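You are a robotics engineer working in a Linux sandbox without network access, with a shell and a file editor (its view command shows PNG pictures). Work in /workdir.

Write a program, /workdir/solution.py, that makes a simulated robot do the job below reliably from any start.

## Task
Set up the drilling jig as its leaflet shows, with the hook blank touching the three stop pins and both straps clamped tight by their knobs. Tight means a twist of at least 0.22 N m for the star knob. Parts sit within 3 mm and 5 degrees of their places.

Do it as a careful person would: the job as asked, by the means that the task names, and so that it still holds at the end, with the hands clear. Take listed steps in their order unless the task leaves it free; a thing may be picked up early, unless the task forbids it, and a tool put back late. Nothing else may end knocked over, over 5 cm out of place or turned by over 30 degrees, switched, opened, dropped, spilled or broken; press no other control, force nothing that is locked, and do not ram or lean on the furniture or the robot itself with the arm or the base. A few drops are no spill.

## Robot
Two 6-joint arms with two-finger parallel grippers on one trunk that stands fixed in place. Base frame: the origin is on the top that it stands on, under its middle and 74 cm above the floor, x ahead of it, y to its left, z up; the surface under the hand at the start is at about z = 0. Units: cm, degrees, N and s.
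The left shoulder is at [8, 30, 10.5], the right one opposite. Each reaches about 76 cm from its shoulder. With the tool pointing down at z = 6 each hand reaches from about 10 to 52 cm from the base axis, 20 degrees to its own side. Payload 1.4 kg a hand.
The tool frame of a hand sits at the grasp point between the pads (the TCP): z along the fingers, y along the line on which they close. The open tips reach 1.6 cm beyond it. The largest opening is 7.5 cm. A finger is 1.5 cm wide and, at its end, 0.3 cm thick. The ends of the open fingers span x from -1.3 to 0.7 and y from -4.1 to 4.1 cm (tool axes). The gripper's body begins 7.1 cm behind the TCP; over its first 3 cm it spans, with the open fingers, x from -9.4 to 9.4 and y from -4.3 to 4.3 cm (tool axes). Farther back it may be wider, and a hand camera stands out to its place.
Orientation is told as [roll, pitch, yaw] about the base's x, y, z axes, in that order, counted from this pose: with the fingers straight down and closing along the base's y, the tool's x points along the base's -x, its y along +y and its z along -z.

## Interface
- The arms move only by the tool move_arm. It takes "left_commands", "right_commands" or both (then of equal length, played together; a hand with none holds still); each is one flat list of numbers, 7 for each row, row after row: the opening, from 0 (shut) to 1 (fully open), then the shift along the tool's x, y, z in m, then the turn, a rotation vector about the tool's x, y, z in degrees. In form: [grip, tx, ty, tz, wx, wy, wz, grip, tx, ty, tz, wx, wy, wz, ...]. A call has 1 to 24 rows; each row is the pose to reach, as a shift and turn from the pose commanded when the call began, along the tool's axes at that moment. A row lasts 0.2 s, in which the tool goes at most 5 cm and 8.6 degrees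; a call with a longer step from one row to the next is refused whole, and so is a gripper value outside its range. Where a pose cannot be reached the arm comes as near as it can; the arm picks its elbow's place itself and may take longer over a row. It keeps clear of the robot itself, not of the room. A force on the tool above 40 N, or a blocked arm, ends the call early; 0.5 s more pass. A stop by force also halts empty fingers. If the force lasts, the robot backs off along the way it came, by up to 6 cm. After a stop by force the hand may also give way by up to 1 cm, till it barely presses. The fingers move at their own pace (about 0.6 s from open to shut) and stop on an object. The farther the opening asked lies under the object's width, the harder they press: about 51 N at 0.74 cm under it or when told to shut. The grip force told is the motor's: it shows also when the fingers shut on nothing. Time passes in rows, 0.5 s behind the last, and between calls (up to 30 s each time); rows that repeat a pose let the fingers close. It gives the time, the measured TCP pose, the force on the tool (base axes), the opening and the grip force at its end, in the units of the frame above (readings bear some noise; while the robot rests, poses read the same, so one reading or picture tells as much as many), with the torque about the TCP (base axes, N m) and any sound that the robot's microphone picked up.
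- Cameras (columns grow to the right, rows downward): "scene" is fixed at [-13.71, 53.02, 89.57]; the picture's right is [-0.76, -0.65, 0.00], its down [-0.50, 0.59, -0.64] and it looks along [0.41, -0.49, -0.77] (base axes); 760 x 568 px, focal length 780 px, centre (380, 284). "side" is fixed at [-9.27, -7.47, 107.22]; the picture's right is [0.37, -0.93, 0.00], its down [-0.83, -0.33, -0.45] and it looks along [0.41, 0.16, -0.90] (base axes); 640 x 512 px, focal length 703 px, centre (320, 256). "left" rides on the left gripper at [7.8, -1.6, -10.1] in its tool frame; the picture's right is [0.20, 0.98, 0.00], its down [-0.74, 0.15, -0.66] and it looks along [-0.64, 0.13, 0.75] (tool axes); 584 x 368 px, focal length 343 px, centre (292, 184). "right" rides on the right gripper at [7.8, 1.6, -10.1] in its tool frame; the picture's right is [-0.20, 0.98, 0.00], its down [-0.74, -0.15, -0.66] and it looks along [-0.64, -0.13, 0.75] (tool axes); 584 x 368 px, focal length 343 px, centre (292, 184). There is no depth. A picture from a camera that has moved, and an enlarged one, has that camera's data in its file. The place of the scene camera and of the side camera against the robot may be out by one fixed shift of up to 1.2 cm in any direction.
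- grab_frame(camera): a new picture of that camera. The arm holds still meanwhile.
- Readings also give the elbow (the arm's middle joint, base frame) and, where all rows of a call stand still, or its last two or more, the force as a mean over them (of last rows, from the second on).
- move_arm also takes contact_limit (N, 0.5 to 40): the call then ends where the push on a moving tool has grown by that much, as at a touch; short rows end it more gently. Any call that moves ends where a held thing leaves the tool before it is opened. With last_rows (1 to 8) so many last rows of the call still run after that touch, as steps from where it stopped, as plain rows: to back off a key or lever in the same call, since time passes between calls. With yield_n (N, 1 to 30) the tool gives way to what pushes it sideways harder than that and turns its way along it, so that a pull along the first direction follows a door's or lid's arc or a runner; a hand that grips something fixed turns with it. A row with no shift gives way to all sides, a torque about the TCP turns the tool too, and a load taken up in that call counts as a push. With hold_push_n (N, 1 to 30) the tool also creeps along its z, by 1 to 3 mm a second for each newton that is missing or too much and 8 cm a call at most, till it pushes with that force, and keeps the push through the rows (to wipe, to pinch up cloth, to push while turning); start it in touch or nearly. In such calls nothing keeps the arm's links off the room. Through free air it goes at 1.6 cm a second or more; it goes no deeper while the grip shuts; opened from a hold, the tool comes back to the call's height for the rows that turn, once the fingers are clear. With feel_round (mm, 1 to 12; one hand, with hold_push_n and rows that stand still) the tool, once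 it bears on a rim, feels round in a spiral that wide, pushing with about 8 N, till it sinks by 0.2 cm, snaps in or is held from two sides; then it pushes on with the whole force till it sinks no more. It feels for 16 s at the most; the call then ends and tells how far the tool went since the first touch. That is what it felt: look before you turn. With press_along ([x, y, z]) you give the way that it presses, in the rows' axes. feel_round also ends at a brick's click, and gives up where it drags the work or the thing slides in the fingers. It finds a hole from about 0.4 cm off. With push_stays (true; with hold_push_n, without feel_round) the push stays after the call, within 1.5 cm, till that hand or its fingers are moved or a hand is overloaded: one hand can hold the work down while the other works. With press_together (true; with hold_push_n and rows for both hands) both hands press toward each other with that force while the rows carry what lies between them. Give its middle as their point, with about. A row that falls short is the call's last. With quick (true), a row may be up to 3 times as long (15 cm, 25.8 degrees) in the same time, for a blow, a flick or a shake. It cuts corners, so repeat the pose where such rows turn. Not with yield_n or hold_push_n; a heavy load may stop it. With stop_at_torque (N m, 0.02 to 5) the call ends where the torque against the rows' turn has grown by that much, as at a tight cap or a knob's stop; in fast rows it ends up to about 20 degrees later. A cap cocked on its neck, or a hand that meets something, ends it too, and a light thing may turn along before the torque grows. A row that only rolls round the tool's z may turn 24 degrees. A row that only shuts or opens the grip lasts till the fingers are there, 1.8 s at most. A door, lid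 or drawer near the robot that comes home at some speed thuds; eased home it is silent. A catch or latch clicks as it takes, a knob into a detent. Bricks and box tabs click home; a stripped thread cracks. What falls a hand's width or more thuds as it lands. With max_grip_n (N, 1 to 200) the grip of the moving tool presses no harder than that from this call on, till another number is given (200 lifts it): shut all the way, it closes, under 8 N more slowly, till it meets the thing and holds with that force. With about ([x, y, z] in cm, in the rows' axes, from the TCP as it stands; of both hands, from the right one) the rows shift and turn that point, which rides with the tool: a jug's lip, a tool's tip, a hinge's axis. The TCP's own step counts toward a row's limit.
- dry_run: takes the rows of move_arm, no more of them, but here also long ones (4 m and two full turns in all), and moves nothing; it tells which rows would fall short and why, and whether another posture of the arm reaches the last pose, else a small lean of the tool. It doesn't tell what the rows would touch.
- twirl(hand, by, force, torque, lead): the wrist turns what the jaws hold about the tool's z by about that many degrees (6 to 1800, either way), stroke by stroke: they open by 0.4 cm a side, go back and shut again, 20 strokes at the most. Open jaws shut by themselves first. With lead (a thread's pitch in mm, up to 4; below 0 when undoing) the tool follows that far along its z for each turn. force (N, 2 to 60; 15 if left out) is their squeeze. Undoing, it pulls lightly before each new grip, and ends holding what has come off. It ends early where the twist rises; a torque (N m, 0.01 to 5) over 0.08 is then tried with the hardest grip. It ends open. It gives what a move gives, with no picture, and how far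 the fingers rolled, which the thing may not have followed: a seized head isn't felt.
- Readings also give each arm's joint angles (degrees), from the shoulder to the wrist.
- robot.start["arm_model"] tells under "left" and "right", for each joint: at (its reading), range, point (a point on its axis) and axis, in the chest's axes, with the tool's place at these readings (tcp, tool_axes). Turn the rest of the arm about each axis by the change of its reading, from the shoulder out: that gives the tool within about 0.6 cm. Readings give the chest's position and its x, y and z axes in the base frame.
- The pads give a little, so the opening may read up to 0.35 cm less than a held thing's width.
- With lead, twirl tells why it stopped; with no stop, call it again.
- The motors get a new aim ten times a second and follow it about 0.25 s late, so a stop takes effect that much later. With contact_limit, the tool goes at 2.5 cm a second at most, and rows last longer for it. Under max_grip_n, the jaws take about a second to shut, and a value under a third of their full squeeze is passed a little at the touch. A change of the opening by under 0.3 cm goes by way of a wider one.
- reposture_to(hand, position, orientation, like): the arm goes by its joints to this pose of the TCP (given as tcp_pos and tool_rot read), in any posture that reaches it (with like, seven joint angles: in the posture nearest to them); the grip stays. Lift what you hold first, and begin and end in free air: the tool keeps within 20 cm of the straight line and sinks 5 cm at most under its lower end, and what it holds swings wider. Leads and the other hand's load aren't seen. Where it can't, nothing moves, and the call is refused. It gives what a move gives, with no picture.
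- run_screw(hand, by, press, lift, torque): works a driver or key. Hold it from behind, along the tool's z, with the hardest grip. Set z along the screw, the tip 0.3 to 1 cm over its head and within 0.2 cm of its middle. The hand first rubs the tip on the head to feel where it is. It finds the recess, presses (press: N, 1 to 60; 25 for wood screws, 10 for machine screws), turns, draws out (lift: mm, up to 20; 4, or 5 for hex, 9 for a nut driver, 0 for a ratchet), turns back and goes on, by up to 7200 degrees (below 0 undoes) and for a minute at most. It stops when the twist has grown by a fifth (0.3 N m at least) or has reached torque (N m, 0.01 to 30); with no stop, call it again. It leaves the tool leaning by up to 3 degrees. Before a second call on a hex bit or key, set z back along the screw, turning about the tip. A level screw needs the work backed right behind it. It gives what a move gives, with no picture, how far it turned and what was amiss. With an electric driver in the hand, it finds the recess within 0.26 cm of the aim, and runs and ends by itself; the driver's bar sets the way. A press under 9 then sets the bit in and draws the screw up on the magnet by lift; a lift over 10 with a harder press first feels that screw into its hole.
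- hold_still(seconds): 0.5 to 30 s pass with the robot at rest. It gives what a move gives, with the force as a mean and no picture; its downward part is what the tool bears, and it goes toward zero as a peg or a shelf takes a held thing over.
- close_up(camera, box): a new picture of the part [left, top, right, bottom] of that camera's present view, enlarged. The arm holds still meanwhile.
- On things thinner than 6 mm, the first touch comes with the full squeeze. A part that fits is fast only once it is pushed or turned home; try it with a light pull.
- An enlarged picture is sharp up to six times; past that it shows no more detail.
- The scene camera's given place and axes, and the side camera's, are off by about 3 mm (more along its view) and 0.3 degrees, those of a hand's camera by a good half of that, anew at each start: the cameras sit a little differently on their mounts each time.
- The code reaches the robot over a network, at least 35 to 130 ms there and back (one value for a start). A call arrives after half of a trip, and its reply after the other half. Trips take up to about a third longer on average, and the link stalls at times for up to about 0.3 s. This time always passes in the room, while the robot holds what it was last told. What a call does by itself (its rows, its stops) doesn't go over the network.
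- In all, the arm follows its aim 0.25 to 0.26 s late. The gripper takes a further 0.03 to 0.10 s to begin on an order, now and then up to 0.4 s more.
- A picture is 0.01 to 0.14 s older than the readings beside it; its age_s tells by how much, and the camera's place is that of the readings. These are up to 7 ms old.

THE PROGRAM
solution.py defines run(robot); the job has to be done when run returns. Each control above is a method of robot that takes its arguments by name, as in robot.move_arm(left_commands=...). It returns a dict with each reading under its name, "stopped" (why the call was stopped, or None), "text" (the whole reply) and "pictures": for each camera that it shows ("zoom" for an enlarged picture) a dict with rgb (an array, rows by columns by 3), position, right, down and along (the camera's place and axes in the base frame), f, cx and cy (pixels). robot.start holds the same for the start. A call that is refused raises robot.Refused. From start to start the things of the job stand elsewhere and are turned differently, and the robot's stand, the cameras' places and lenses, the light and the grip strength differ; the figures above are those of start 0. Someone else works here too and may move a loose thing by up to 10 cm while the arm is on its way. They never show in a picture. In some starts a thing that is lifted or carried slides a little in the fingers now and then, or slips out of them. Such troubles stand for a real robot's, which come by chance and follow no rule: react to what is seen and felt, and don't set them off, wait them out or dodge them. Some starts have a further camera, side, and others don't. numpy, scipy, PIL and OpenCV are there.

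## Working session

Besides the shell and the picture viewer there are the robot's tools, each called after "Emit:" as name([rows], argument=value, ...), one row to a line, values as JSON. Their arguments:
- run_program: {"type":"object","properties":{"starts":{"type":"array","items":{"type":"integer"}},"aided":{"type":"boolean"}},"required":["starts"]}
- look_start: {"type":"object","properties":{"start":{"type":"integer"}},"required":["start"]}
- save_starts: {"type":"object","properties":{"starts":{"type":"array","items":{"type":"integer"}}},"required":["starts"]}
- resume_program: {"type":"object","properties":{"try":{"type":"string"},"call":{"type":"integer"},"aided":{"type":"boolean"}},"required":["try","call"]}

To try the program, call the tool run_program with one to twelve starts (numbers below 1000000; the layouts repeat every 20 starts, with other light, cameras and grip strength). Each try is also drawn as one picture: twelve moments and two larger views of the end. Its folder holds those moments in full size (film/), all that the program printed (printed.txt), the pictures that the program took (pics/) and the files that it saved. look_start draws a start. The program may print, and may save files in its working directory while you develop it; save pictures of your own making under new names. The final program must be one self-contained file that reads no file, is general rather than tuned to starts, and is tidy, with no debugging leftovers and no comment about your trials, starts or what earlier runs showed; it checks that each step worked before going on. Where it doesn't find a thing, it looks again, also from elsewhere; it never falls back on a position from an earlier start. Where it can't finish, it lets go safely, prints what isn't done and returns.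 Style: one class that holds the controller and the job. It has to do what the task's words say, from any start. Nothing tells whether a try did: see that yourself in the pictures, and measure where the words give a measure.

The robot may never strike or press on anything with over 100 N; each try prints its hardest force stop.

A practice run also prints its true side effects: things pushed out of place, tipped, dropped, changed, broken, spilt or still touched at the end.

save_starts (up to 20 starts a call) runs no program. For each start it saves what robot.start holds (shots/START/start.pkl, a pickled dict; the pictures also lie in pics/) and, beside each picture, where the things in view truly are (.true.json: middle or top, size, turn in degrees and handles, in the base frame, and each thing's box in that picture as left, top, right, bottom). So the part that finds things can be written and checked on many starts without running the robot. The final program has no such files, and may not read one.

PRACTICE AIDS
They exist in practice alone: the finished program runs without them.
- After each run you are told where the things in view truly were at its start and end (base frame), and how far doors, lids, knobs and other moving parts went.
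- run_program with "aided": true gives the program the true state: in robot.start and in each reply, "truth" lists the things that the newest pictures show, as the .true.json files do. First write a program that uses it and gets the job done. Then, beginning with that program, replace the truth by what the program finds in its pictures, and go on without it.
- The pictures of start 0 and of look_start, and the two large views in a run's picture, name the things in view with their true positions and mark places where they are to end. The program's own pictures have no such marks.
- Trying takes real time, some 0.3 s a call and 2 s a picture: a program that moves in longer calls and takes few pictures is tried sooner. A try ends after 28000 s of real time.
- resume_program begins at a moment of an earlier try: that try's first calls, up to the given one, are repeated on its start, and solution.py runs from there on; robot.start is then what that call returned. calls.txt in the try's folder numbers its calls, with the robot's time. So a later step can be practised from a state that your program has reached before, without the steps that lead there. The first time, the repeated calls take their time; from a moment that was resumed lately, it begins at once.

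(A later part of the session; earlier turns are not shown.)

```bash
cd /workdir && cat src/f_handle.py && cat devlog.py
```

```text
    # ------------------------------------------------------------ handling parts

    def held_frame(self, arm):
        return self.tool(arm) @ arm.held.hold

    def inspect(self, arm, part, information=None):
        """Fits the pose of a part that lies before the hand, and makes sure that it is there."""
        if information is None:
            information = spread((0.3, 0.3, 0.12), 4) if is_aslant(part) else spread((0.3, 0.3, 0.03), (0.4, 0.4, 4))
        frame = part.frame
        view = self.look(arm, [(part, information)])
        if part.support < 0.8:
            others = [thing for thing in self.things if thing is not part]
            mark_known(view, others)
            found = fit_near(view, part.shape, [frame], np.insert(grid_of(2.0, 0.1), 2, 0, axis=1), others, information)
            if found.support > max(part.support + 0.08, 0.55):
                part.frame = found.frame
                self.look(arm, [(part, information)], view)
        if part.support < 0.47:
            part.frame = frame
            self.ruled_out.append((part.kind, frame[:3, 3]))
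            self.lose(part, "is not where it was")

    def play_of(self, part, play, drop=np.zeros(3)):
        """The information on a held part's pose, which can pivot and slide along the pads, mostly by drop."""
        carrier, pivot = step_carrier(part.hold[:3, 3] - PINCH), min(1.2, 3 / np.abs(SKINS[part.kind]).max())
        doubt = np.linalg.inv(spread(np.array([0.06, 0.02, 0.06]) * play + 0.002,
                                     np.array([0.4, pivot, 0.4]) * play + 0.05))
        doubt[:3, :3] += np.outer(drop, drop)
        doubt[4, 4] += (drop @ drop) * (3 * pivot) ** 2
        return np.linalg.inv(carrier @ doubt @ carrier.T)

    def watch(self, arm, fresh=False):
        """Looks at the surroundings, and at how the part sits in the hand. Returns whether it has slid."""
        part, view = arm.held, self.look(arm)
        others = [Record(shape=thing.shape, frame=inverse(view.tool) @ thing.frame)
                  for thing in self.things if thing is not part]
        down = -view.tool[2, :3] * (1, 0, 1)
        self.place_view(arm, view, np.eye(4), -0.03)
        mark_known(view, others)
        play = self.play_of(part, 1.0 if fresh else 0.05)
        best = kept = fit_alone(view, part.shape, part.hold, others, (part.hold, play))
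        if kept.support < 0.85:
            step = 22 / np.abs(SKINS[part.kind]).max()
            turns = [Y * step * count for count in (0, -1, 1, -2, 2)] + [X * 7, X * -7]
            holds = [pose(PINCH, turn(vector)) @ pose(-PINCH) @ part.hold for vector in turns]
            shifts = np.insert(grid_of(1.4, 0.07) + (0, 0.6), 1, 0, axis=1)
            loose = fit_near(view, part.shape, holds, shifts[abs(shifts[:, 0]) < 1], others, self.play_of(part, 3))
            sunk = fit_alone(view, part.shape, loose.frame, others, (part.hold, self.play_of(part, 0.6, down)))
            best = max((kept, 0), (sunk, 0.13), (loose, 0.22), key=lambda pair: pair[0].support - pair[1])[0]
        part.hold, part.support = best.frame, best.support
        return best is not kept

    @staticmethod
    def overlap(kind, frame, tool):
        """How far a part at frame reaches above the fingertips of a tool that is told from that frame."""
        return carry(frame, SKINS[kind])[:, 2].max() - carry(frame @ tool, FINGERTIP)[:, 2].min()

    def pick(self, leg):
        arm, part, grip = leg.arm, leg.part, GRIPS[leg.part.kind]
        part.frame, over = leg.pick.frame, self.overlap(part.kind, leg.lie.frame, leg.grasp.tool) + 0.6
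        self.approach(arm, lifted(part.frame @ leg.pick.tool, over + 1.2), leg.grasp.opening)
        self.inspect(arm, part)
        self.shift(arm, lifted(part.frame @ leg.pick.tool, over), part.frame @ leg.pick.tool, pace=1.0)
        self.inspect(arm, part)
        self.settle(arm, part.frame @ leg.pick.tool, 0.16, 0.13)
        self.send(arm, [arm.aim], 0, max_grip_n=200)
        if abs(arm.width - leg.grasp.width + 0.1) > 0.35:
            self.shift(arm, lifted(self.tool(arm), over + 1.2), opening=max(arm.width + 1, leg.grasp.opening), wait=2)
            self.ruled_out.append((part.kind, part.frame[:3, 3]))
            self.lose(part, "did not come between the fingers")
        planned, found = inverse(leg.grasp.tool), inverse(self.tool(arm)) @ part.frame
        arm.held, arm.leg, part.hold = part, leg, nudged(planned, step_between(planned, found) * (1, 0, 1, 0, 1, 0))
        on_jig = self.ground(part.frame[:3, 3]) == PLATE_TOP
        self.shift(arm, lifted(self.tool(arm), max(grip.rise, grip.depth * on_jig) + 0.9), pace=0.8)
        self.forget_play(arm, 0.3)
        self.watch(arm, fresh=True)
        shallow = self.overlap(part.kind, leg.lie.frame, inverse(part.hold)) < 0.55 * (over - 0.6)
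        if shallow and grip.rise < 1 and not on_jig:
            leg.end, leg.final = part.frame, False

    def peck(self, arm, frame, press):
        """Lifts the held part and brings it straight down on frame, with a light push and the weight of press kg."""
        hold, now = inverse(arm.held.hold), self.held_frame(arm)
        up, over = (self.posture_near(arm, lifted(place, frame[2, 3] + 0.45 - place[2, 3]) @ hold)
                    for place in (now, frame))
        down = self.line(arm, lifted(frame, 0.45) @ hold, lifted(frame, -0.45) @ hold)
        down.append(down[-1] + sag_of(linkage(arm.hand, down[-1]), press, frame[:3, 3]))
        legs = [[up if now[2, 3] < frame[2, 3] + 0.3 else over], [over + DETOUR], [over], down]
        return self.follow(arm, legs, pace=(0.7, 0.9, 0.9, 0.3), free=False)

    def enter(self, arm, goal):
        """Pecks about till the held part finds its hole, or its peg, and takes it down to the goal."""
        depth = GRIPS[arm.held.kind].depth
        entry, spots = lifted(goal, depth), grid_of(0.6, 0.03)
        drift, slid = np.zeros(2), True
        for count in range(36):
            if slid:
                odds, touches = (1 + (spots ** 2).sum(axis=1) / 0.03) ** -2.5, [0.0]
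            offset = spots[cv2.GaussianBlur(odds.reshape(41, 41), (0, 0), 2.5).argmax()]
            rim, twist = np.median(touches[-5:]), (0, 0.6, -0.6)[count % 3] * (count > 8)
            self.peck(arm, nudged(entry, np.r_[offset - drift, rim, 0, 0, twist]), min(0.1 * count, 0.35))
            landed = step_between(entry, self.held_frame(arm))
            if landed[2] < rim - 0.13 and self.lower(arm, lifted(goal, rim)) < 0.35 * depth:
                return
            touches.append(landed[2])
            odds *= 1 - 0.85 * np.exp(-0.5 * ((spots - landed[:2]) ** 2).sum(axis=1) / 0.06 ** 2)
            drift += np.clip(landed[:2] - offset, -0.3, 0.3) * max(0.25, 0.6 / (count + 1))
            slid = (count % 6 == 3 or landed[2] > rim + 0.3) and self.watch(arm)
        raise Trouble(f"the {arm.held.kind} does not go in")

    def lower(self, arm, goal):
        """Takes the held part straight down to the goal's height. Returns how far it stays above it."""
        push = 0.7
        while push < 1.3:
            now = self.held_frame(arm)
            height = max(now[2, 3] - push, goal[2, 3] - push / 3)
            self.shift(arm, pose((*now[:2, 3], height), goal[:3, :3]) @ inverse(arm.held.hold), pace=0.35, free=False)
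            left = self.held_frame(arm)[2, 3] - goal[2, 3]
            if left < 0.1:
                break
            push += 0.4 * (now[2, 3] - goal[2, 3] - left < 0.1)
        return left

    def let_go(self, arm, relax=True):
        """Opens the fingers and takes them up, clear of the part."""
        part = arm.held
        part.frame = self.held_frame(arm)
        if relax:
            self.relax(arm)
        if carry(inverse(part.hold), FINGERTIP)[:, 2].min() < 0.08 and part.kind == "template":
            self.shift(arm, lifted(self.tool(arm), 0.2), pace=0.3, free=False)
        arm.held = None
        self.forget_play(arm, 0.3)
        clear = lifted(self.tool(arm), self.overlap(part.kind, part.frame, inverse(part.hold)) + 1.2)
        self.shift(arm, clear, opening=arm.width + 1.5, wait=2, pace=1.0)

    def carry_on(self, arm):
        """Takes the held part to just above the end of its leg."""
        leg = arm.leg
        over = lifted(leg.end, GRIPS[leg.part.kind].depth * leg.final + 1.4)
        rise = self.approach(arm, over @ inverse(leg.part.hold))
        self.watch(arm)
        if rise > 2:
            self.shift(arm, over @ inverse(leg.part.hold))
            self.watch(arm)

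    def bring(self, kind, goal):
        """Gets a part of this kind into a hand above the goal, in several carries if need be. Returns that arm."""
        for _ in range(7):
            if not any(arm.held for arm in self.arms):
                self.search()
                self.pick(self.plan(self.spare(kind), goal))
            arm = next(arm for arm in self.arms if arm.held)
            self.carry_on(arm)
            if arm.leg.final:
                return arm
            self.put_down(arm)
        raise Trouble(f"no hand can take the {kind} to its place")

    def spare(self, kind):
        """The parts of this kind that are still to be placed; one that has fallen on the jig goes first."""
        parts = [thing for thing in self.things if thing.kind == kind and not thing.placed]
        return [part for part in parts if self.ground(part.frame[:3, 3]) == PLATE_TOP] or parts

    def set_on(self, arm, frame):
        """Brings the held part down on a flat place."""
        hold = inverse(arm.held.hold)
        self.shift(arm, lifted(frame, max(0.5, self.held_frame(arm)[2, 3] - frame[2, 3] - 0.6)) @ hold,
                   lifted(frame, 0.5) @ hold, pace=0.5)
        self.settle(arm, lifted(frame, 0.5) @ hold, 0.17, 0.3)
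        if self.lower(arm, frame) > 0.5:
            raise Trouble(f"something is in the way of the {arm.held.kind}")

    def put_down(self, arm, doubtful=False):
        """Ends a leg on open ground. A part that may not lie as planned is left to be looked for anew."""
        leg = arm.leg
        self.set_on(arm, leg.end)
        self.let_go(arm)
        leg.part.frame[2, 3] = leg.end[2, 3]
        if doubtful or leg.lie.tilt:
            self.forget(leg.part)
        else:
            self.inspect(arm, leg.part)

    def set_aside(self, arm):
        """Puts the held part down on a free spot."""
        leg, obstacles = arm.leg, self.obstacles()
        for spot in self.free_spots(leg.part, leg.lie.frame, leg.lie.period, 12):
            stance = self.stance(arm, alike(spot, leg.lie), leg.grasp, 0, obstacles)
            if stance:
                leg.end, leg.final = stance.frame, False
                self.carry_on(arm)
                return self.put_down(arm, doubtful=True)
        raise Trouble(f"there is no free spot for the {leg.part.kind}")

    def set_down_here(self, arm):
        """Lowers the held part onto whatever is under it, and lets go."""
        now = self.held_frame(arm)
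        points = carry(now, SKINS[arm.held.kind])
        self.lower(arm, lifted(now, (heights_of(self.obstacles(), points) - points[:, 2]).max()))
        self.let_go(arm)
import pickle,time,traceback,sys
class Rob:
    def __init__(s,r): s.r=r; s.start=r.start; s.Refused=r.Refused; s.n=0; s.pic=0; s.t=0; s.truth=r.start.get('truth'); s.last=None; s.job=None
    def __getattr__(s,name):
        def call(**kw):
            rep=getattr(s.r,name)(**kw); s.n+=1; s.t=rep.get('t',s.t); s.last=rep
            if rep.get('truth'): s.truth=rep['truth']
            if name in('grab_frame','close_up'): s.pic+=1
            extra=[l for l in rep.get('text','').split('\n') if l and not l.startswith(('left_','right_','chest','t:','head pan','left joints','right joints'))]
            if name=='move_arm' and (rep.get('stopped') or extra): s.job.say('   !',{k:v for k,v in kw.items() if 'commands' not in k},extra,rep['left_grip_width'],rep['right_grip_width'],loud='torque grew' not in str(extra))
            return rep
        return call
def f2(a): return '['+' '.join('%.2f'%x for x in np.ravel(a))+']'
NAMES={'pin':'stop pin','blank':'hook blank','template':'drilling template','small bush':'small drill bush','large bush':'large drill bush','block':'heel block','strap':'clamp strap','knob':'star knob'}
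_print=print
def print(*a,**k): Dev.JOB.say('>>',*a,loud=True)
class Dev(JigJob):
    goal=None; pecks=0; JOB=None
    def __init__(s,robot):
        s.LOG=[]; s.MOVES=[]; s.TEXT=[]; s.BRIEF=[]; Dev.JOB=s; r=Rob(robot); r.job=s; super().__init__(r)
    def say(s,*a,loud=False):
        line=' '.join(str(x) for x in ('%d|%d|%.0fs'%(s.robot.n,s.robot.pic,s.robot.t),*a)); s.TEXT.append(line)
        if loud: s.BRIEF.append(line)
    def snap(s,tag,arm,view,extra=()):
        s.LOG.append(dict(tag=tag,pic=s.robot.pic,n=s.robot.n,hand=arm.hand if arm else None,frame=view.frame,f=view.f,centre=view.centre,tool=getattr(view,'tool',None),width=arm.width if arm else 0,mount=arm.mount if arm else None,
            posture=arm.posture if arm else None,truth=s.robot.truth,things=[(t.kind,t.frame.copy(),any(t is a.held for a in s.arms),getattr(t,'hold',None)) for t in s.things+list(extra)]))
    def send(s,arm,aims,opening=None,**o):
        before=(arm.aim,arm.posture); st=super().send(arm,aims,opening,**o)
        s.MOVES.append(dict(n=s.robot.n,t=s.robot.t,hand=arm.hand,before=before,aims=np.array(aims),posture=arm.posture,force=arm.force,torque=arm.torque,width=arm.width,held=arm.held and (arm.held.kind,arm.held.hold),options=o,stopped=st,traits=arm.traits,tool=s.tool(arm)))
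        if np.linalg.norm(arm.force)>22: s.say('   force',arm.force,loud=True)
        return st
    def learn_lag(s,arm,ways,runs):
        a=arm.aim; super().learn_lag(arm,ways,runs); s.MOVES[-1].update(ways=ways,runs=runs,fix=arm.aim-a)
    def follow(s,arm,legs,*a,**k):
        st=super().follow(arm,legs,*a,**k); s.MOVES[-1].update(target=legs[-1][-1]); return st
    def look(s,arm,loose=(),view=None):
        e=s.tool(arm); fr=[t.frame for t,_ in loose]; t0=time.process_time(); v=super().look(arm,loose,view); r=v.result
        s.say('   look',arm.hand[0],'sure' if v.sure else 'UNSURE','%.2f/%d c%.0f'%(r.total,r.amount.sum(),r.cost),'d',f2(step_between(e,v.tool)),*['%s %.2f/%d %s'%(t.kind,t.support,t.shown,f2(step_between(f,t.frame))) for (t,_),f in zip(loose,fr)],'%.1fs'%(time.process_time()-t0),loud=not v.sure)
        s.snap('look',arm,v); return v
    def watch(s,arm,*a,**k):
        h=arm.held.hold; sl=super().watch(arm,*a,**k); d=step_between(h,arm.held.hold)
        s.say('   held',arm.held.kind,'%.2f'%arm.held.support,'d',f2(d),'w',arm.width,s.true_of(arm.held,s.held_frame(arm)),f2(s.held_frame(arm)[:3,3]),loud=sl or arm.held.support<0.5)
        s.LOG[-1]['things']=[(t.kind,t.frame,any(t is a.held for a in s.arms),getattr(t,'hold',None)) for t in s.things]; return sl
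    def peck(s,arm,frame,press):
        r=super().peck(arm,frame,press); s.pecks+=1
        s.say('     peck aim',f2(step_between(s.goal,frame)[:3]),'at',f2(step_between(s.goal,s.held_frame(arm))),'F',arm.force); return r
    def enter(s,arm,goal): s.goal=goal; return super().enter(arm,goal)
    def lower(s,arm,goal):
        r=super().lower(arm,goal); s.say('     lowered',arm.held.kind,f2(step_between(goal,s.held_frame(arm))),'F',arm.force); return r
    def plan(s,parts,goal):
        t0=time.process_time(); l=super().plan(parts,goal); s.say('  plan',l.part.kind,l.arm.hand,'lean',l.grasp.lean,'final' if l.final else 'VIA '+f2(l.end[:3,3]),'cost %.1f'%l.cost,f2(l.part.frame[:3,3]),'%.1fs'%(time.process_time()-t0)); s.route+=l.arm.hand[0]+str(l.grasp.lean); return l
    def approach(s,arm,goal,opening=None):
        r=super().approach(arm,goal,opening)
        if r: s.say('   raised',r)
        return r
    def install(s,kind,goal):
        s.say('==',kind); s.pecks=0; s.route=''; p=super().install(kind,goal); d=step_between(goal,p.frame)
        s.say('RESULT',kind,s.route,'pecks',s.pecks,f2(d[:3]),'tilt %.1f'%tilt_of(p.frame),'%.2f'%p.support,s.true_of(p)); s.SUM.append('%s:%s/%d'%(kind[:3],s.route,s.pecks)); return p
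    def sits(s,part,goal):
        r=super().sits(part,goal)
        if not r and np.linalg.norm(goal[:2,3]-part.frame[:2,3])<2: s.say('  does not sit',part.kind,f2(step_between(goal,part.frame)),s.true_of(part),loud=True)
        return r
    def blank_gaps(s,blank,pins):
        g=super().blank_gaps(blank,pins); s.say('  gaps',f2(g),'%.2f'%blank.support,'lean',*[f2(p.frame[:2,2]*4.4) for p in pins],s.true_of(blank)); s.SUM.append('gap'+f2(g))
        if s.ZOOM:
            arm=[a for a in s.arms if not a.parked][0]; v=Record(f=s.LOG[-1]['f'],centre=s.LOG[-1]['centre'],frame=s.LOG[-1]['frame'])
            for p in pins[:s.ZOOM]:
                c=np.clip(project(v,carry(p.frame,Z*3.1)[None])[0],(60,40),(524,328)); s.robot.close_up(camera=arm.hand,box=[int(x) for x in (*(c-(60,38)),*(c+(60,38)))])
        return g
    ZOOM=0
    def push(s,*a): s.say('  push',a[1]); s.SUM.append('push'); return super().push(*a)
    def turn_knob(s,arm,knob,seat,first,last,*a,**k):
        r=super().turn_knob(arm,knob,seat,first,last,*a,**k); s.say('    turn %.0f %.0f'%(first,last),bool(r),'w',arm.width,'F',arm.force,'T',arm.torque,'lag %.1f'%(arm.aim-arm.posture)[5],'z %.2f'%knob.frame[2,3]); return r
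    def screw(s,knob,seat):
        r=super().screw(knob,seat); s.say('SCREW',r,f2(knob.frame[:3,3]),s.true_of(knob)); s.SUM.append('screw:%s'%r); return r
    def confirm(s,view,part,widths):
        r=super().confirm(view,part,widths)
        if len(widths)>3: s.say('     confirm',part.kind,'%.2f (was %.2f)'%(r,part.support),f2(part.frame[:3,3]),'tilt %.0f'%tilt_of(part.frame),s.true_of(part)); s.snap('confirm',None,view,[part])
        return r
    def find(s,view,kind,*a):
        p=super().find(view,kind,*a); s.say('   find',view.camera,kind,p is not None and f2(p[:3,3])); return p
    def find_board(s,view):
        r=super().find_board(view); s.say('board',view.camera,'%.2f'%r.total,f2(r.frame[:2,3]),'%.2f'%yaw_of(r.frame)); return r
    def register(s,view):
        r=super().register(view); s.say('   register',view.camera,'%.2f'%r); s.snap('room',None,view); return r
    def true_of(s,thing,frame=None):
        c=[t for t in s.robot.truth or [] if t['name']==NAMES[thing.kind]]; frame=thing.frame if frame is None else frame
        if not c: return ''
        t=min(c,key=lambda t:np.linalg.norm(np.array(t['centre'][:2])-frame[:2,3]-s.shift_true())); return 'true%s y%d t%d z%s'%(f2(t['centre'][:2]-s.shift_true()),t['yaw'],t['tilt'],t['foot_top_z'][0])
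    def shift_true(s):
        c=[t for t in s.robot.start.get('truth') or [] if 'template' in t['name']]
        return np.array(c[0]['centre'][:2])-TEMPLATE_REST-s.plate.frame[:2,3] if c else np.zeros(2)
    def dump(s):
        pickle.dump(s.LOG,open('log.pkl','wb')); pickle.dump(s.MOVES,open('moves.pkl','wb')); open('trace.txt','w').write('\n'.join(s.TEXT)+'\n')
        open('brief.txt','w').write('\n'.join(s.BRIEF+[' '.join(s.SUM)])+'\n'); _print(s.BRIEF[-1][:200] if s.BRIEF else '')
def run(robot):
    j=Dev(robot); j.SUM=[]; j.route=''
    try: j.work()
    except Exception: j.say(traceback.format_exc(),loud=True); j.say('CRASH',loud=True)
    j.dump()
```

```bash
cd /workdir && cat src/d_job.py
```

```text
# ---------------------------------------------------------------- the job

SHAPES = {"board": board_shape(), "plate": plate_shape(), **part_shapes()}
PINCH, FINGERTIP = np.array([-0.1, 0.0, 0.9]), np.array([(0.59, 0, 1.56), (-0.71, 0, 1.56)])
# How each part is held: its mass, its width between the pads, how high the fingertips stay over its underside,
# the hand's yaws on it and offsets along it, the turn after which it looks the same, how far it is
# lifted straight, and how deep it goes into (or over) what takes it. A push is planned like a grasp.
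GRIPS = {kind: Record(mass=mass, width=width, tip=tip, yaws=yaws, offsets=offsets,
                      period=period, rise=rise, depth=depth)
         for kind, mass, width, tip, yaws, offsets, period, rise, depth in [
             ("pin", 0.03, 1.0, 2.55, [0], [0], 15, 1.7, 1.15),
             ("blank", 0.11, 5.5, 0.45, [90], [0, 0.8, -1], 180, 0.3, 3.0),
             ("template", 0.1, 5.8, 0.04, [90, -90], [0, 1.5, -1.5], 360, 0.5, 1.42),
             ("small bush", 0.03, 1.76, 0.8, [0], [0], 15, 0.3, 0.58),
             ("large bush", 0.05, 2.26, 0.8, [0], [0], 15, 0.3, 0.58),
             ("block", 0.5, 5.08, 0.8, [0], [0, 1], 180, 0.3, 0.73),
             ("strap", 0.2, 2.2, 0.1, [0], [0, 1.2, 2.4], 180, 0.5, 2.2),
             ("knob", 0.02, 3.8, 0.25, [0], [0], 60, 1.8, 0.4),
             ("push", 0.0, -1.4, 0.5, [0], [0], 180, 2.0, 0.0)]}
# The least and the most that each part shows of brightness, of red over green and of green over blue.
COLOURS = {"pin": [(-0.25, -0.25, -0.2), (0.2, 0.2, 0.3)], "blank": [(-0.15, -0.1, 0), (1, 0.25, 0.4)],
           "template": [(-1, 0.35, 0.35), (1, 0.9, 2)], "small bush": [(-1, -0.3, -0.2), (-0.12, 0.3, 0.15)],
           "large bush": [(-1, -0.1, 0.4), (1, 0.5, 2)], "block": [(-0.3, -0.3, -0.25), (0.2, 0.1, 0.1)],
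           "strap": [(-1, -0.3, -0.2), (0, 0.1, 0.1)], "knob": [(-1, 0.45, -0.2), (1, 2, 0.3)]}
# How the round parts can topple: the height of the part's waist, how far above it the fingers take it, and for
# each way to lie its tilt, the turn after which it looks the same and the tilt to let it go at for righting.
TOPPLED = {"pin": (2.25, 1.5, [(90, 180, 1)]),
           "small bush": (1.25, 0.15, [(57, 360, 9), (90, 360, 9), (180, 30, 108)]),
           "large bush": (1.25, 0.15, [(54, 360, 12), (90, 360, 12), (180, 30, 108)]),
           "knob": (1.85, 0.0, [(60, 360, 10), (90, 360, 15), (180, 60, 100)])}


def tipped(kind, tilt):
    """The pose of a round part that is tipped by tilt and touches level ground, with its waist over the origin."""
    frame = pose(matrix=turn(Y * tilt)) @ pose(-Z * TOPPLED[kind][0])
    return lifted(frame, -carry(frame, edges_of(SHAPES[kind], 1e3 * Y)[0])[:, 2].min())


def tip_depth(lean):
    """How far the fingertips of a leaning hand reach under the point where they pinch."""
    return 0.66 * (np.cos(np.radians(lean)) + abs(np.sin(np.radians(lean))))


def upright_grasps(grip):
    for lean, yaw, offset in product((0, 7, 13, 19, 25, 30, -10), grip.yaws, grip.offsets):
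        tool = flat_pose(0, 0, grip.tip + tip_depth(lean), yaw) @ pose(-offset * X) @ tool_pose(0, lean) @ pose(-PINCH)
        yield Record(tool=tool, lean=lean, width=grip.width, opening=grip.width + 1.6,
                     cost=(lean / 11) ** 2 + abs(offset) * 0.4)


def toppled_grasps(kind, frame):
    """Grasps across the part's axis, and makeshift ones from all round for a part that lies against something."""
    outline = carry(frame, np.vstack([SKINS[kind], SHAPES[kind].points]))
    middle = carry(frame, Z * sum(TOPPLED[kind][:2]))
    for yaw, lean, aside in [*product((0, 180), (0, 12, 22, 30, 36, 42, -12, -22, -28, -33), [0]),
                             *product(range(0, 360, 30), (0, 22), (-0.45, 0.45))]:
        base = flat_pose(*middle[:2], 0, yaw) @ pose(X * aside)
        x, y, _ = carry(inverse(base), outline).T
        low, high = y[abs(x) < 0.7].min(), y[abs(x) < 0.7].max()
        height = max(middle[2] + abs(aside), 0.2 + tip_depth(lean))
        tool = inverse(frame) @ base @ pose((0, (low + high) / 2, height)) @ tool_pose(0, lean) @ pose(-PINCH)
        width = high - low if yaw % 180 else GRIPS[kind].width
        yield Record(tool=tool, lean=lean, width=width, opening=width + (1.0 if aside else 1.6),
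                     cost=(lean / (22 if lean > 0 else 35)) ** 2 + 5 * bool(aside) + 4 * bool(yaw % 90))


def lies_of(kind):
    """The ways a part can lie on level ground, upright first, each with the tool's poses on it, the plainest first."""
    lies = [Record(tilt=0, frame=np.eye(4), period=GRIPS[kind].period, grasps=upright_grasps(GRIPS[kind]))]
    for tilt, period, release in TOPPLED[kind][2] if kind in TOPPLED else []:
        frame = tipped(kind, tilt)
        lies.append(Record(tilt=tilt, frame=frame, period=period, release=tipped(kind, release),
                           grasps=toppled_grasps(kind, frame)))
    for lie in lies:
        lie.grasps = sorted(lie.grasps, key=lambda grasp: grasp.cost)
    return lies


def alike(frame, lie):
    """The frames in which a part that lies so looks as it does in this one."""
    return [frame @ inverse(lie.frame) @ flat_pose(0, 0, 0, spin) @ lie.frame for spin in range(0, 360, lie.period)]


def lie_of(part):
    return min(LIES[part.kind], key=lambda lie: abs(tilt_of(part.frame) - lie.tilt))


def is_aslant(part):
    return abs(tilt_of(part.frame) - lie_of(part).tilt) > 2.5


def same_place(part, other, within):
    """Whether two parts of one kind lie alike, with their middles this near each other."""
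    middle = SKINS[part.kind].max(axis=0) * Z / 2
    apart = np.linalg.norm(carry(part.frame, middle) - carry(other.frame, middle))
    return lie_of(part) is lie_of(other) and apart < within


SKINS = {kind: np.vstack([skin_of(corners, 0.7) for corners in SHAPES[kind].corners]) for kind in COLOURS}
LIES = {kind: lies_of(kind) for kind in GRIPS}
FULL_OPENING, STROKE_OPENING = 7.5, 6.2
# The wrist's reading (N m) at which a knob counts as tight; it leaves room for the joint's own friction.
KNOB_TWIST = 0.65
STEPS = ("stop pins in their holes", "blank against the pins", "template over the front pins", "bushes in the template",
         "heel blocks on their pegs", "straps over the studs", "knobs tight")
# A small detour before each peck makes every joint take up its play on the same side.
DETOUR = np.array([0.45, 0.0, 0.0, 0.3, -0.5, 0.5])
FELL_SHORT = "a joint came to its end"
# What a step raises when it does not go as planned.
Trouble = RuntimeError


class JigJob:
    """Controls both arms and sets up the jig. Places are told in the base frame, anchored on the plate."""

    def __init__(self, robot):
        self.robot = robot
        self.fingers = {side: finger_shape(side) for side in (-1, 1)}
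        self.finger_skins = {side: np.vstack([skin_of(corners, spacing) for corners, spacing
                                              in zip(shape.corners, (0.45, 0.8, 1.8, 1.8))])
                             for side, shape in self.fingers.items()}
        self.arms = [self.new_arm("left", -1), self.new_arm("right", 1)]
        self.things, self.fixtures, self.missing, self.ruled_out = [], [], [], []
        self.room_cameras = [camera for camera in ("scene", "side") if camera in robot.start["pictures"]]
        self.note(robot.start)
        for arm in self.arms:
            arm.aim, arm.opening = arm.posture, min(arm.width, FULL_OPENING)
            self.doubt_aim(arm)

    @staticmethod
    def new_arm(hand, side):
        """An arm's state: error is what its readings are out by, traits scale its friction and its sag."""
        palm = palm_shape(side)
        return Record(hand=hand, side=side, mount=camera_mount(side), palm=palm, posture=None, held=None, parked=False,
                      palm_skin=np.vstack([skin_of(corners, 1.5) for corners in palm.corners]),
                      error=np.zeros(len(ERROR_SIZES)), doubt=np.diag(ERROR_SIZES ** 2),
                      traits=np.ones(12), lag_doubt=np.diag([0.0] * 6 + [0.25 ** 2] * 6 + [0.4 ** 2] * 6))

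    def other(self, arm):
        return self.arms[arm is self.arms[0]]

    # ------------------------------------------------------------ where the hands are

    def note(self, reply):
        """Takes in the readings of a reply."""
        for arm in self.arms:
            turned = Rotation.from_euler("xyz", reply[arm.hand + "_tool_rot"], degrees=True).as_matrix()
            posture = posture_for(arm.hand, pose(reply[arm.hand + "_tcp_pos"], turned @ FINGERS_DOWN))
            if arm.posture is not None:
                self.forget_play(arm, np.exp(-np.abs(posture - arm.posture) / 3))
            arm.posture, arm.width = posture, reply[arm.hand + "_grip_width"]
            arm.force, arm.torque = (np.array(reply[f"{arm.hand}_wrist_{name}"]) for name in ("force", "torque"))

    @staticmethod
    def forget_play(arm, kept):
        kept = np.r_[np.ones(len(ERROR_SIZES) - 6), np.broadcast_to(kept, 6)]
        arm.error = arm.error * kept
        arm.doubt = arm.doubt * np.outer(kept, kept) + np.diag((1 - kept ** 2) * ERROR_SIZES ** 2)

    @staticmethod
    def tool(arm, posture=None):
        """Where the tool truly is, in the present posture or another."""
        chain = linkage(arm.hand, arm.posture if posture is None else posture)
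        return nudged(chain.tool, error_effects(chain) @ arm.error)

    def posture_at(self, arm, tool, rounds=2):
        """The posture that truly puts the tool there."""
        reading, posture = tool, posture_for(arm.hand, tool)
        for _ in range(rounds):
            reading = nudged(reading, step_between(self.tool(arm, posture), tool))
            posture = posture_for(arm.hand, reading)
        return posture

    def posture_near(self, arm, tool):
        """Like posture_at, but the tool leans outward as far as its reach calls for."""
        side = unit(cross(Z, tool[:3, 3] - ARM_FOOT[arm.hand]))
        for lean in range(50):
            posture = self.posture_at(arm, nudged(tool, np.r_[0, 0, 0, -lean * side]))
            if slack_of(posture) > 0.7:
                return posture
        raise Trouble("a pose is out of reach")

    # ------------------------------------------------------------ how the soft joints follow their aim

    @staticmethod
    def lag_effects(arm, posture, ways):
        """How far the aim has to lead joints that last moved these ways, for one unit of each trait."""
        sag = np.zeros(6)
        if arm.held:
            chain = linkage(arm.hand, posture)
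            sag = sag_of(chain, GRIPS[arm.held.kind].mass, (chain.tool @ arm.held.hold)[:3, 3])
        return np.c_[np.diag(friction_of(posture) * ways), np.diag(-sag)]

    @staticmethod
    def doubt_aim(arm, share=1.0):
        """Allows for the commanded pose not being where it is thought to be, as after a stop."""
        carrier = step_carrier(-linkage(arm.hand, arm.posture).tool[:3, 3])
        arm.lag_doubt[:6, :6] += share ** 2 * carrier @ np.linalg.inv(spread(0.4, 0.6)) @ carrier.T

    def learn_lag(self, arm, ways, runs):
        """Learns the commanded pose and the traits from where the joints came to rest in free air."""
        chain = linkage(arm.hand, arm.posture)
        to_joints = np.linalg.inv(error_effects(chain)[:, :6])
        effects = np.c_[-to_joints @ step_carrier(chain.tool[:3, 3]), self.lag_effects(arm, arm.posture, ways)]
        miss = arm.aim - arm.posture - effects[:, 6:] @ arm.traits
        noise = to_joints @ np.linalg.inv(spread(0.07, 0.1)) @ to_joints.T
        noise += np.diag(0.09 ** 2 + (runs < 0.3) * friction_of(arm.posture) ** 2)
        surprise = miss @ np.linalg.solve(effects @ arm.lag_doubt @ effects.T + noise, miss)
        self.doubt_aim(arm, 1.0 if surprise > 30 else 0.04)
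        gain = arm.lag_doubt @ effects.T @ np.linalg.inv(effects @ arm.lag_doubt @ effects.T + noise)
        change = gain @ miss
        arm.aim, arm.traits = arm.aim - effects[:, :6] @ change[:6], np.clip(arm.traits + change[6:], 0.2, 2.5)
        arm.lag_doubt = arm.lag_doubt - gain @ effects @ arm.lag_doubt

    # ------------------------------------------------------------ moving

    def send(self, arm, aims, opening=None, **options):
        """Plays the aims as rows. Returns why the last call was stopped, or None."""
        arm.opening = arm.opening if opening is None else float(np.clip(opening, 0, FULL_OPENING))
        arm.parked, limit = False, 3 if options.get("quick") else 1
        aims = [row for a, b in zip([arm.aim] + aims, aims)
                for row in np.linspace(a, b, int(way_length(arm.hand, a, b) / (4.3 * limit)) + 2)[1:]]
        for first in range(0, len(aims), 24):
            back, rows, spin = inverse(linkage(arm.hand, arm.aim).tool), [], np.zeros(3)
            for aim in aims[first:first + 24]:
                step = back @ linkage(arm.hand, aim).tool
                last, spin = spin, turn_vector(step)
                spin = spin - 360 * unit(spin) if np.linalg.norm(spin - last) > 180 else spin
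                rows += [arm.opening / FULL_OPENING, *step[:3, 3] / 100, *spin]
            reply = self.robot.move_arm(**{arm.hand + "_commands": [float(value) for value in rows]}, **options)
            self.note(reply)
            arm.aim, stopped = arm.posture if reply["stopped"] else aim, reply["stopped"]
            if not stopped and "out of reach" in reply["text"]:
                arm.aim, stopped = arm.posture + self.lag_effects(arm, arm.posture, 0) @ arm.traits, FELL_SHORT
            if arm.held and arm.width < arm.leg.grasp.width - 0.6:
                part, arm.held.frame, arm.held = arm.held, self.held_frame(arm), None
                self.doubt_aim(arm)
                self.send(arm, [arm.aim], 1.5)
                self.lose(part, "has slipped out of the fingers")
            if stopped:
                self.doubt_aim(arm)
                break
        return stopped

    @staticmethod
    def rows_along(arm, knots, pace):
        """Postures through the knots, at most pace cm apart, eased at both ends."""
        knots = np.array(knots)
        marks = np.cumsum([0] + [way_length(arm.hand, a, b) + 1e-6 for a, b in zip(knots[:-1], knots[1:])])
        count = int(marks[-1] / pace * 1.3) + 1
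        share = np.arange(1, count + 1) / count
        share -= 0.3 * np.sin(2 * np.pi * share) / (2 * np.pi)
        return list(np.array([np.interp(share * marks[-1], marks, column) for column in knots.T]).T)

    def follow(self, arm, legs, opening=None, pace=3.0, wait=0, free=True, **options):
        """Moves along legs of knots, after wait rows for the fingers; the aim leads by friction and sag."""
        aims, last, resting, ways, runs = [arm.aim] * wait, arm.posture, arm.posture, np.zeros(6), np.zeros(6)
        for knots, pace in zip(legs, np.broadcast_to(pace, len(legs))):
            for last in self.rows_along(arm, [last] + list(knots), pace):
                step = np.where(np.abs(last - resting) > 0.05, last - resting, 0)
                runs = runs * (step * ways >= 0) + np.abs(step)
                ways, resting = np.where(step, np.sign(step), ways), resting + step
                aims.append(np.clip(last + self.lag_effects(arm, last, ways) @ arm.traits, JOINT_LOW, JOINT_HIGH))
        stopped = self.send(arm, aims, opening, **options)
        if free and not stopped:
            self.learn_lag(arm, ways, runs)
        return stopped

    def line(self, arm, start, end):
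        """Knots on the straight way between two poses of the tool."""
        step = step_between(start, end)
        count = int(np.linalg.norm(step[:3]) / 1.5) + 1
        return [self.posture_near(arm, nudged(start, step * (index + 1) / count)) for index in range(count)]

    def shift(self, arm, *tools, pace=1.2, **options):
        """Moves the tool straight through poses near by."""
        starts = (self.tool(arm), *tools)
        return self.follow(arm, [self.line(arm, a, b) for a, b in zip(starts, tools)], pace=pace, **options)

    def relax(self, arm):
        """Takes the aim back to where the arm is, so that it stops pushing."""
        self.send(arm, [arm.posture])

    def settle(self, arm, tool, across, height):
        """Corrects the tool's pose till it rests this near to the one asked."""
        for _ in range(3):
            miss = step_between(self.tool(arm), tool)
            if np.linalg.norm(miss[:2]) > across or abs(miss[2]) > height or np.linalg.norm(miss[3:]) > 1.2:
                self.shift(arm, tool, pace=0.4)

    def obstacles(self, *spared):
        held = [arm.held for arm in self.arms]
        return obstacles_of([thing for thing in self.fixtures + self.things
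                             if not any(thing is other for other in (*spared, *held))])

    def hand_points(self, arm, opening, load=None):
        """Points all over the hand and its load, in the tool's frame."""
        points = [arm.palm_skin] + [skin + Y * side * opening / 2 for side, skin in self.finger_skins.items()]
        return np.vstack(points + ([carry(load.hold, SKINS[load.kind])] if load else []))

    def gap(self, arm, posture, points, obstacles):
        """The least distance of the hand and the arm from everything else in this posture."""
        chain = linkage(arm.hand, posture)
        tool = nudged(chain.tool, error_effects(chain) @ arm.error)
        balls, radii = arm_balls(chain)
        balls, points = balls + tool[:3, 3] - chain.tool[:3, 3], carry(tool, points)
        others, sizes = arm_balls(linkage(self.other(arm).hand, self.other(arm).rest))
        others, sizes = np.vstack([others, balls[:10]]), np.r_[sizes + 2, radii[:10]]
        to_hand = np.linalg.norm(points[::5, None] - others, axis=2) - sizes
        to_arm = np.linalg.norm(balls[10:, None] - others[:-10], axis=2) - sizes[:-10] - radii[10:, None]
        return min(gap_to(obstacles, points), gap_to(obstacles, balls[6:], radii[6:] + 0.5),
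                   to_hand.min(), to_arm.min())

    def travel(self, arm, goal, opening=None, tries=3):
        """Takes the tool up, across and down to a pose, by the lowest way that is clear."""
        start, obstacles = self.tool(arm), self.obstacles()
        points = self.hand_points(arm, arm.width if opening is None else opening, arm.held)
        far = np.linalg.norm(goal[:2, 3] - start[:2, 3]) > 4
        best, lowest = Record(gap=-9), 4.4 + start[2, 3] - carry(start, points)[:, 2].min() if far else 0
        for height in [lowest] + [height for height in (6, 8, 10, 12, 14, 16, 19) if height > lowest + 0.5]:
            tops = [lifted(end, max(0, height - end[2, 3])) for end in (start, goal)]
            try:
                up, down = self.line(arm, start, tops[0]), self.line(arm, tops[1], goal)
                over = self.posture_near(arm, tops[1])
            except Trouble:
                continue
            drawn_in = [np.r_[np.clip(end[0], -65, 65), arm.rest[1:5], end[5]] for end in (up[-1], over)]
            for across in ([over], drawn_in + [over]):
                way = up[-1:] + self.rows_along(arm, up[-1:] + across, 1.8)
                gap = min(self.gap(arm, posture, points, obstacles) for posture in way)
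                gap -= 0.5 * (len(across) > 1 and height < 12)
                if gap > best.gap + 0.1:
                    best = Record(gap=gap, legs=[up, across, down])
                if best.gap > 1.3:
                    break
            if best.gap > 1.3:
                break
        if best.gap < 0.3:
            raise Trouble("there is no clear way for the arm")
        stopped = self.follow(arm, best.legs, opening, (3.0, 3.4, 2.4))
        if stopped == FELL_SHORT and tries > 1:
            self.travel(arm, goal, opening, tries - 1)
        elif stopped:
            raise Trouble(f"the arm was stopped on its way: {stopped}")

    def approach(self, arm, goal, opening=None):
        """Travels to the pose, or to above it where the hand's place is too unsure for that. Returns the rise."""
        self.park(self.other(arm))
        obstacles, points = self.obstacles(), self.hand_points(arm, opening or arm.width, arm.held)
        effects = error_effects(linkage(arm.hand, self.posture_near(arm, goal)))[:3]
        margin = min(0.4 + 2.5 * np.sqrt(np.linalg.eigvalsh(effects @ arm.doubt @ effects.T)[-1]), 2.9)
        rise = next((rise for rise in (0, 1.5, 3, 4.5)
                     if self.gap(arm, self.posture_near(arm, lifted(goal, rise)), points, obstacles) > margin), 6)
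        self.travel(arm, lifted(goal, rise), opening)
        return rise

    def park(self, arm):
        if not arm.parked:
            self.travel(arm, self.tool(arm, arm.rest))
            arm.parked = True

    @staticmethod
    def folded(arm, swing):
        return np.r_[swing, posture_for(arm.hand, lifted(pose(ARM_FOOT[arm.hand] + 22 * X), 4) @ tool_pose(0))[1:]]

    def choose_rests(self):
        """Gives each arm a drawn-in posture, swung as far out of the way as the room allows."""
        obstacles = self.obstacles()
        for arm in self.arms:
            for swing in range(60, -1, -5):
                arm.rest = self.folded(arm, -arm.side * swing)
                balls, radii = arm_balls(linkage(arm.hand, arm.rest))
                if gap_to(obstacles, balls[6:], radii[6:], 6) >= 5:
                    break

    # ------------------------------------------------------------ seeing with the hands

    def hand_view(self, arm):
        view = view_of(self.robot.grab_frame(camera=arm.hand)["pictures"][arm.hand])
        view.camera = arm.hand
        self.place_view(arm, view, self.tool(arm))
        return view

    def hand_solids(self, arm):
        """The gripper's body and its fingers, with their frames in the tool's."""
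        return [(Record(solids=arm.palm.solids[:1]), np.eye(4))] + [(shape, pose(Y * side * arm.width / 2))
                                                                    for side, shape in self.fingers.items()]

    def place_view(self, arm, view, tool, margin=0.1):
        view.tool, view.frame, view.known = tool, tool @ arm.mount, None
        view.blinds = [(shape, tool @ frame, margin) for shape, frame in self.hand_solids(arm)]

    def calibrate_camera(self, arm):
        """Finds how the hand's camera sits on its mount from the open fingers in its picture."""
        view = self.hand_view(arm)
        view.frame, view.blinds = arm.mount, []
        fingers = [Record(shape=shape, frame=pose(Y * side * arm.width / 2)) for side, shape in self.fingers.items()]
        result = fit(view, fingers, [], {}, (arm.mount, arm.mount, spread(0.13, 0.2)), (6, 4, 2.5, 1.5, 1, 0.8))
        if result.total > 0.5:
            arm.mount = view.frame

    def look(self, arm, loose=(), view=None):
        """Fits a picture of the hand's camera to the known things, and learns where the hand truly is.

        loose lists (thing, information) for things whose poses are fitted along. Each thing is left
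        with the support it found. Returns the view, whose tool is the hand's true pose.
        """
        view = view or self.hand_view(arm)
        expected, effects = self.tool(arm), error_effects(linkage(arm.hand, arm.posture))
        doubt = effects @ arm.doubt @ effects.T + np.linalg.inv(spread(0.02, 0.08))
        things = [thing for thing in self.things if thing is not arm.held]
        frames = [thing.frame for thing in things]
        priors = {0: (self.plate.frame, spread((0.06, 0.06, 0.01), (0.01, 0.01, 0.15)))}
        priors.update({number: (thing.frame, information) for number, thing in enumerate(things)
                       for other, information in loose if thing is other})

        def begin_at(tool):
            self.place_view(arm, view, tool)
            if arm.held:
                view.blinds.append((arm.held.shape, tool @ arm.held.hold, 0.12))
            for thing, frame in zip(things, frames):
                thing.frame = frame

        def attempt(tool, widths):
            begin_at(tool)
            result = fit(view, things, things, priors, (tool, expected, np.linalg.inv(doubt)), widths)
            result.frames, result.merit = [thing.frame for thing in things], result.total - result.cost / 300
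            return result

        unsure = np.sqrt(np.trace(doubt[3:, 3:])) > 1.0
        results = [attempt(expected, (4, 2, 1.2, 0.8))]
        if unsure or results[0].merit < 0.7:
            begin_at(expected)
            results += [attempt(frame @ inverse(arm.mount), (6, 3, 1.5, 0.8))
                        for frame in camera_guesses(view, things, 60 if unsure else 21)]
        result = max(results, key=lambda result: result.merit)
        view.sure = result.merit > (0.3 if result.amount.sum() > 25 else 0.6)
        for number, thing in enumerate(things):
            thing.frame = result.frames[number] if view.sure else frames[number]
            thing.support, thing.shown = result.share[number] * view.sure, result.amount[number]
        if view.sure:
            gain = arm.doubt @ effects.T @ np.linalg.inv(doubt)
            arm.error = arm.error + gain @ step_between(expected, result.pivot)
            arm.doubt = arm.doubt - gain @ (doubt - result.covariance[:6, :6]) @ gain.T
        self.place_view(arm, view, result.pivot if view.sure else expected)
        view.result, view.maps = result, {}
        return view
```

Emit:
run_program(starts=[9008,3002], aided=true)

```text
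start 9008: the program ran to its end; ended at 1019 s after 474 calls; force stops 0; side effects: none; picture: runs/022_start9008/film.png
truly, at the start (base frame, cm): stop pin middle [26.0, 22.5, 3.5], turned -90.0 degrees; stop pin middle [26.0, 28.0, 3.5], turned -90.0 degrees; stop pin middle [26.0, 33.5, 3.5], turned -90.0 degrees; hook blank middle [33.0, 36.3, 2.2], turned 91.0 degrees; drilling template middle [44.5, 30.5, 2.5], turned -90.0 degrees; small drill bush middle [21.4, -35.7, 2.2], turned 134.0 degrees; large drill bush middle [17.5, -5.9, 1.0], turned -121.0 degrees; heel block middle [48.2, -19.7, 2.5], turned -82.0 degrees; clamp strap middle [31.8, -19.5, 2.7], turned 0.0 degrees; heel block middle [46.1, -28.4, 2.5], turned -5.0 degrees; clamp strap middle [38.6, -19.5, 2.7], turned 0.0 degrees; star knob middle [28.5, -31.5, 3.3], turned -90.0 degrees; star knob middle [37.5, -31.5, 3.3], turned -90.0 degrees; jig plate middle [34.7, 4.0, 4.4], turned -90.0 degrees; drilling jig project board middle [47.0, 4.0, 1.4], turned -90.0 degrees; drilling jig leaflet middle [63.2, 4.0, 14.5], turned -90.0 degrees
truly, at the end (base frame, cm): stop pin middle [26.5, 8.0, 3.9], turned -122.0 degrees; stop pin middle [29.7, 13.6, 3.9], turned -124.0 degrees; stop pin middle [26.5, 0.0, 3.9], turned -167.0 degrees; hook blank middle [29.8, 4.1, 3.7], turned -90.0 degrees; drilling template middle [28.2, 4.1, 5.0], turned -89.0 degrees; small drill bush middle [29.4, 6.4, 5.7], turned -151.0 degrees; large drill bush middle [29.4, 1.9, 5.7], turned -106.0 degrees; heel block middle [40.5, -2.8, 4.1], turned -90.0 degrees; clamp strap middle [35.0, -2.9, 5.8], turned -90.0 degrees; heel block middle [40.5, 10.8, 4.1], turned 90.0 degrees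; clamp strap middle [34.8, 10.7, 5.8], turned -90.0 degrees; star knob middle [34.9, 10.8, 7.6], turned 64.0 degrees; star knob middle [34.9, -2.8, 7.6], turned 0.0 degrees
474|116|1019s >> The jig is set up.

start 3002: the program ran to its end; ended at 1203 s after 618 calls; force stops 1, the hardest at 40 N; side effects: none; picture: runs/022_start3002/film.png
truly, at the start (base frame, cm): stop pin middle [26.0, 27.5, 3.5], turned -90.0 degrees; stop pin middle [26.0, 33.0, 3.5], turned -90.0 degrees; stop pin middle [26.0, 38.5, 3.5], turned -90.0 degrees; hook blank middle [32.7, 35.6, 2.2], turned 102.0 degrees; drilling template middle [44.5, 35.5, 2.5], turned -90.0 degrees; small drill bush middle [19.9, -8.2, 1.0], turned -31.0 degrees; large drill bush middle [16.5, -3.0, 1.0], turned 41.0 degrees; heel block middle [48.6, -32.5, 2.5], turned 121.0 degrees; clamp strap middle [31.8, -14.5, 2.7], turned 0.0 degrees; heel block middle [46.5, -18.1, 2.5], turned -128.0 degrees; clamp strap middle [38.6, -14.5, 2.7], turned 0.0 degrees; star knob middle [28.5, -26.5, 3.3], turned -90.0 degrees; star knob middle [37.5, -26.5, 3.3], turned -90.0 degrees; jig plate middle [34.7, 9.0, 4.4], turned -90.0 degrees; drilling jig project board middle [47.0, 9.0, 1.4], turned -90.0 degrees; drilling jig leaflet middle [63.2, 9.0, 14.5], turned -90.0 degrees
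truly, at the end (base frame, cm): stop pin middle [26.5, 5.0, 3.9], turned -134.0 degrees; stop pin middle [26.5, 13.0, 3.9], turned -134.0 degrees; stop pin middle [29.7, 18.6, 3.9], turned -135.0 degrees; hook blank middle [29.8, 9.0, 3.7], turned -90.0 degrees; drilling template middle [28.2, 9.1, 5.0], turned -89.0 degrees; small drill bush middle [29.4, 11.4, 5.7], turned -59.0 degrees; large drill bush middle [29.5, 6.9, 5.7], turned 86.0 degrees; heel block middle [40.5, 2.2, 4.1], turned 90.0 degrees; clamp strap middle [34.8, 2.1, 5.8], turned -90.0 degrees; heel block middle [40.5, 15.9, 4.1], turned 90.0 degrees; clamp strap middle [34.8, 15.9, 5.8], turned 91.0 degrees; star knob middle [34.9, 15.8, 7.6], turned 75.0 degrees; star knob middle [34.9, 2.2, 7.6], turned 17.0 degrees; jig plate middle [34.8, 9.0, 4.4], turned -90.0 degrees
618|130|1203s >> The jig is set up.
```

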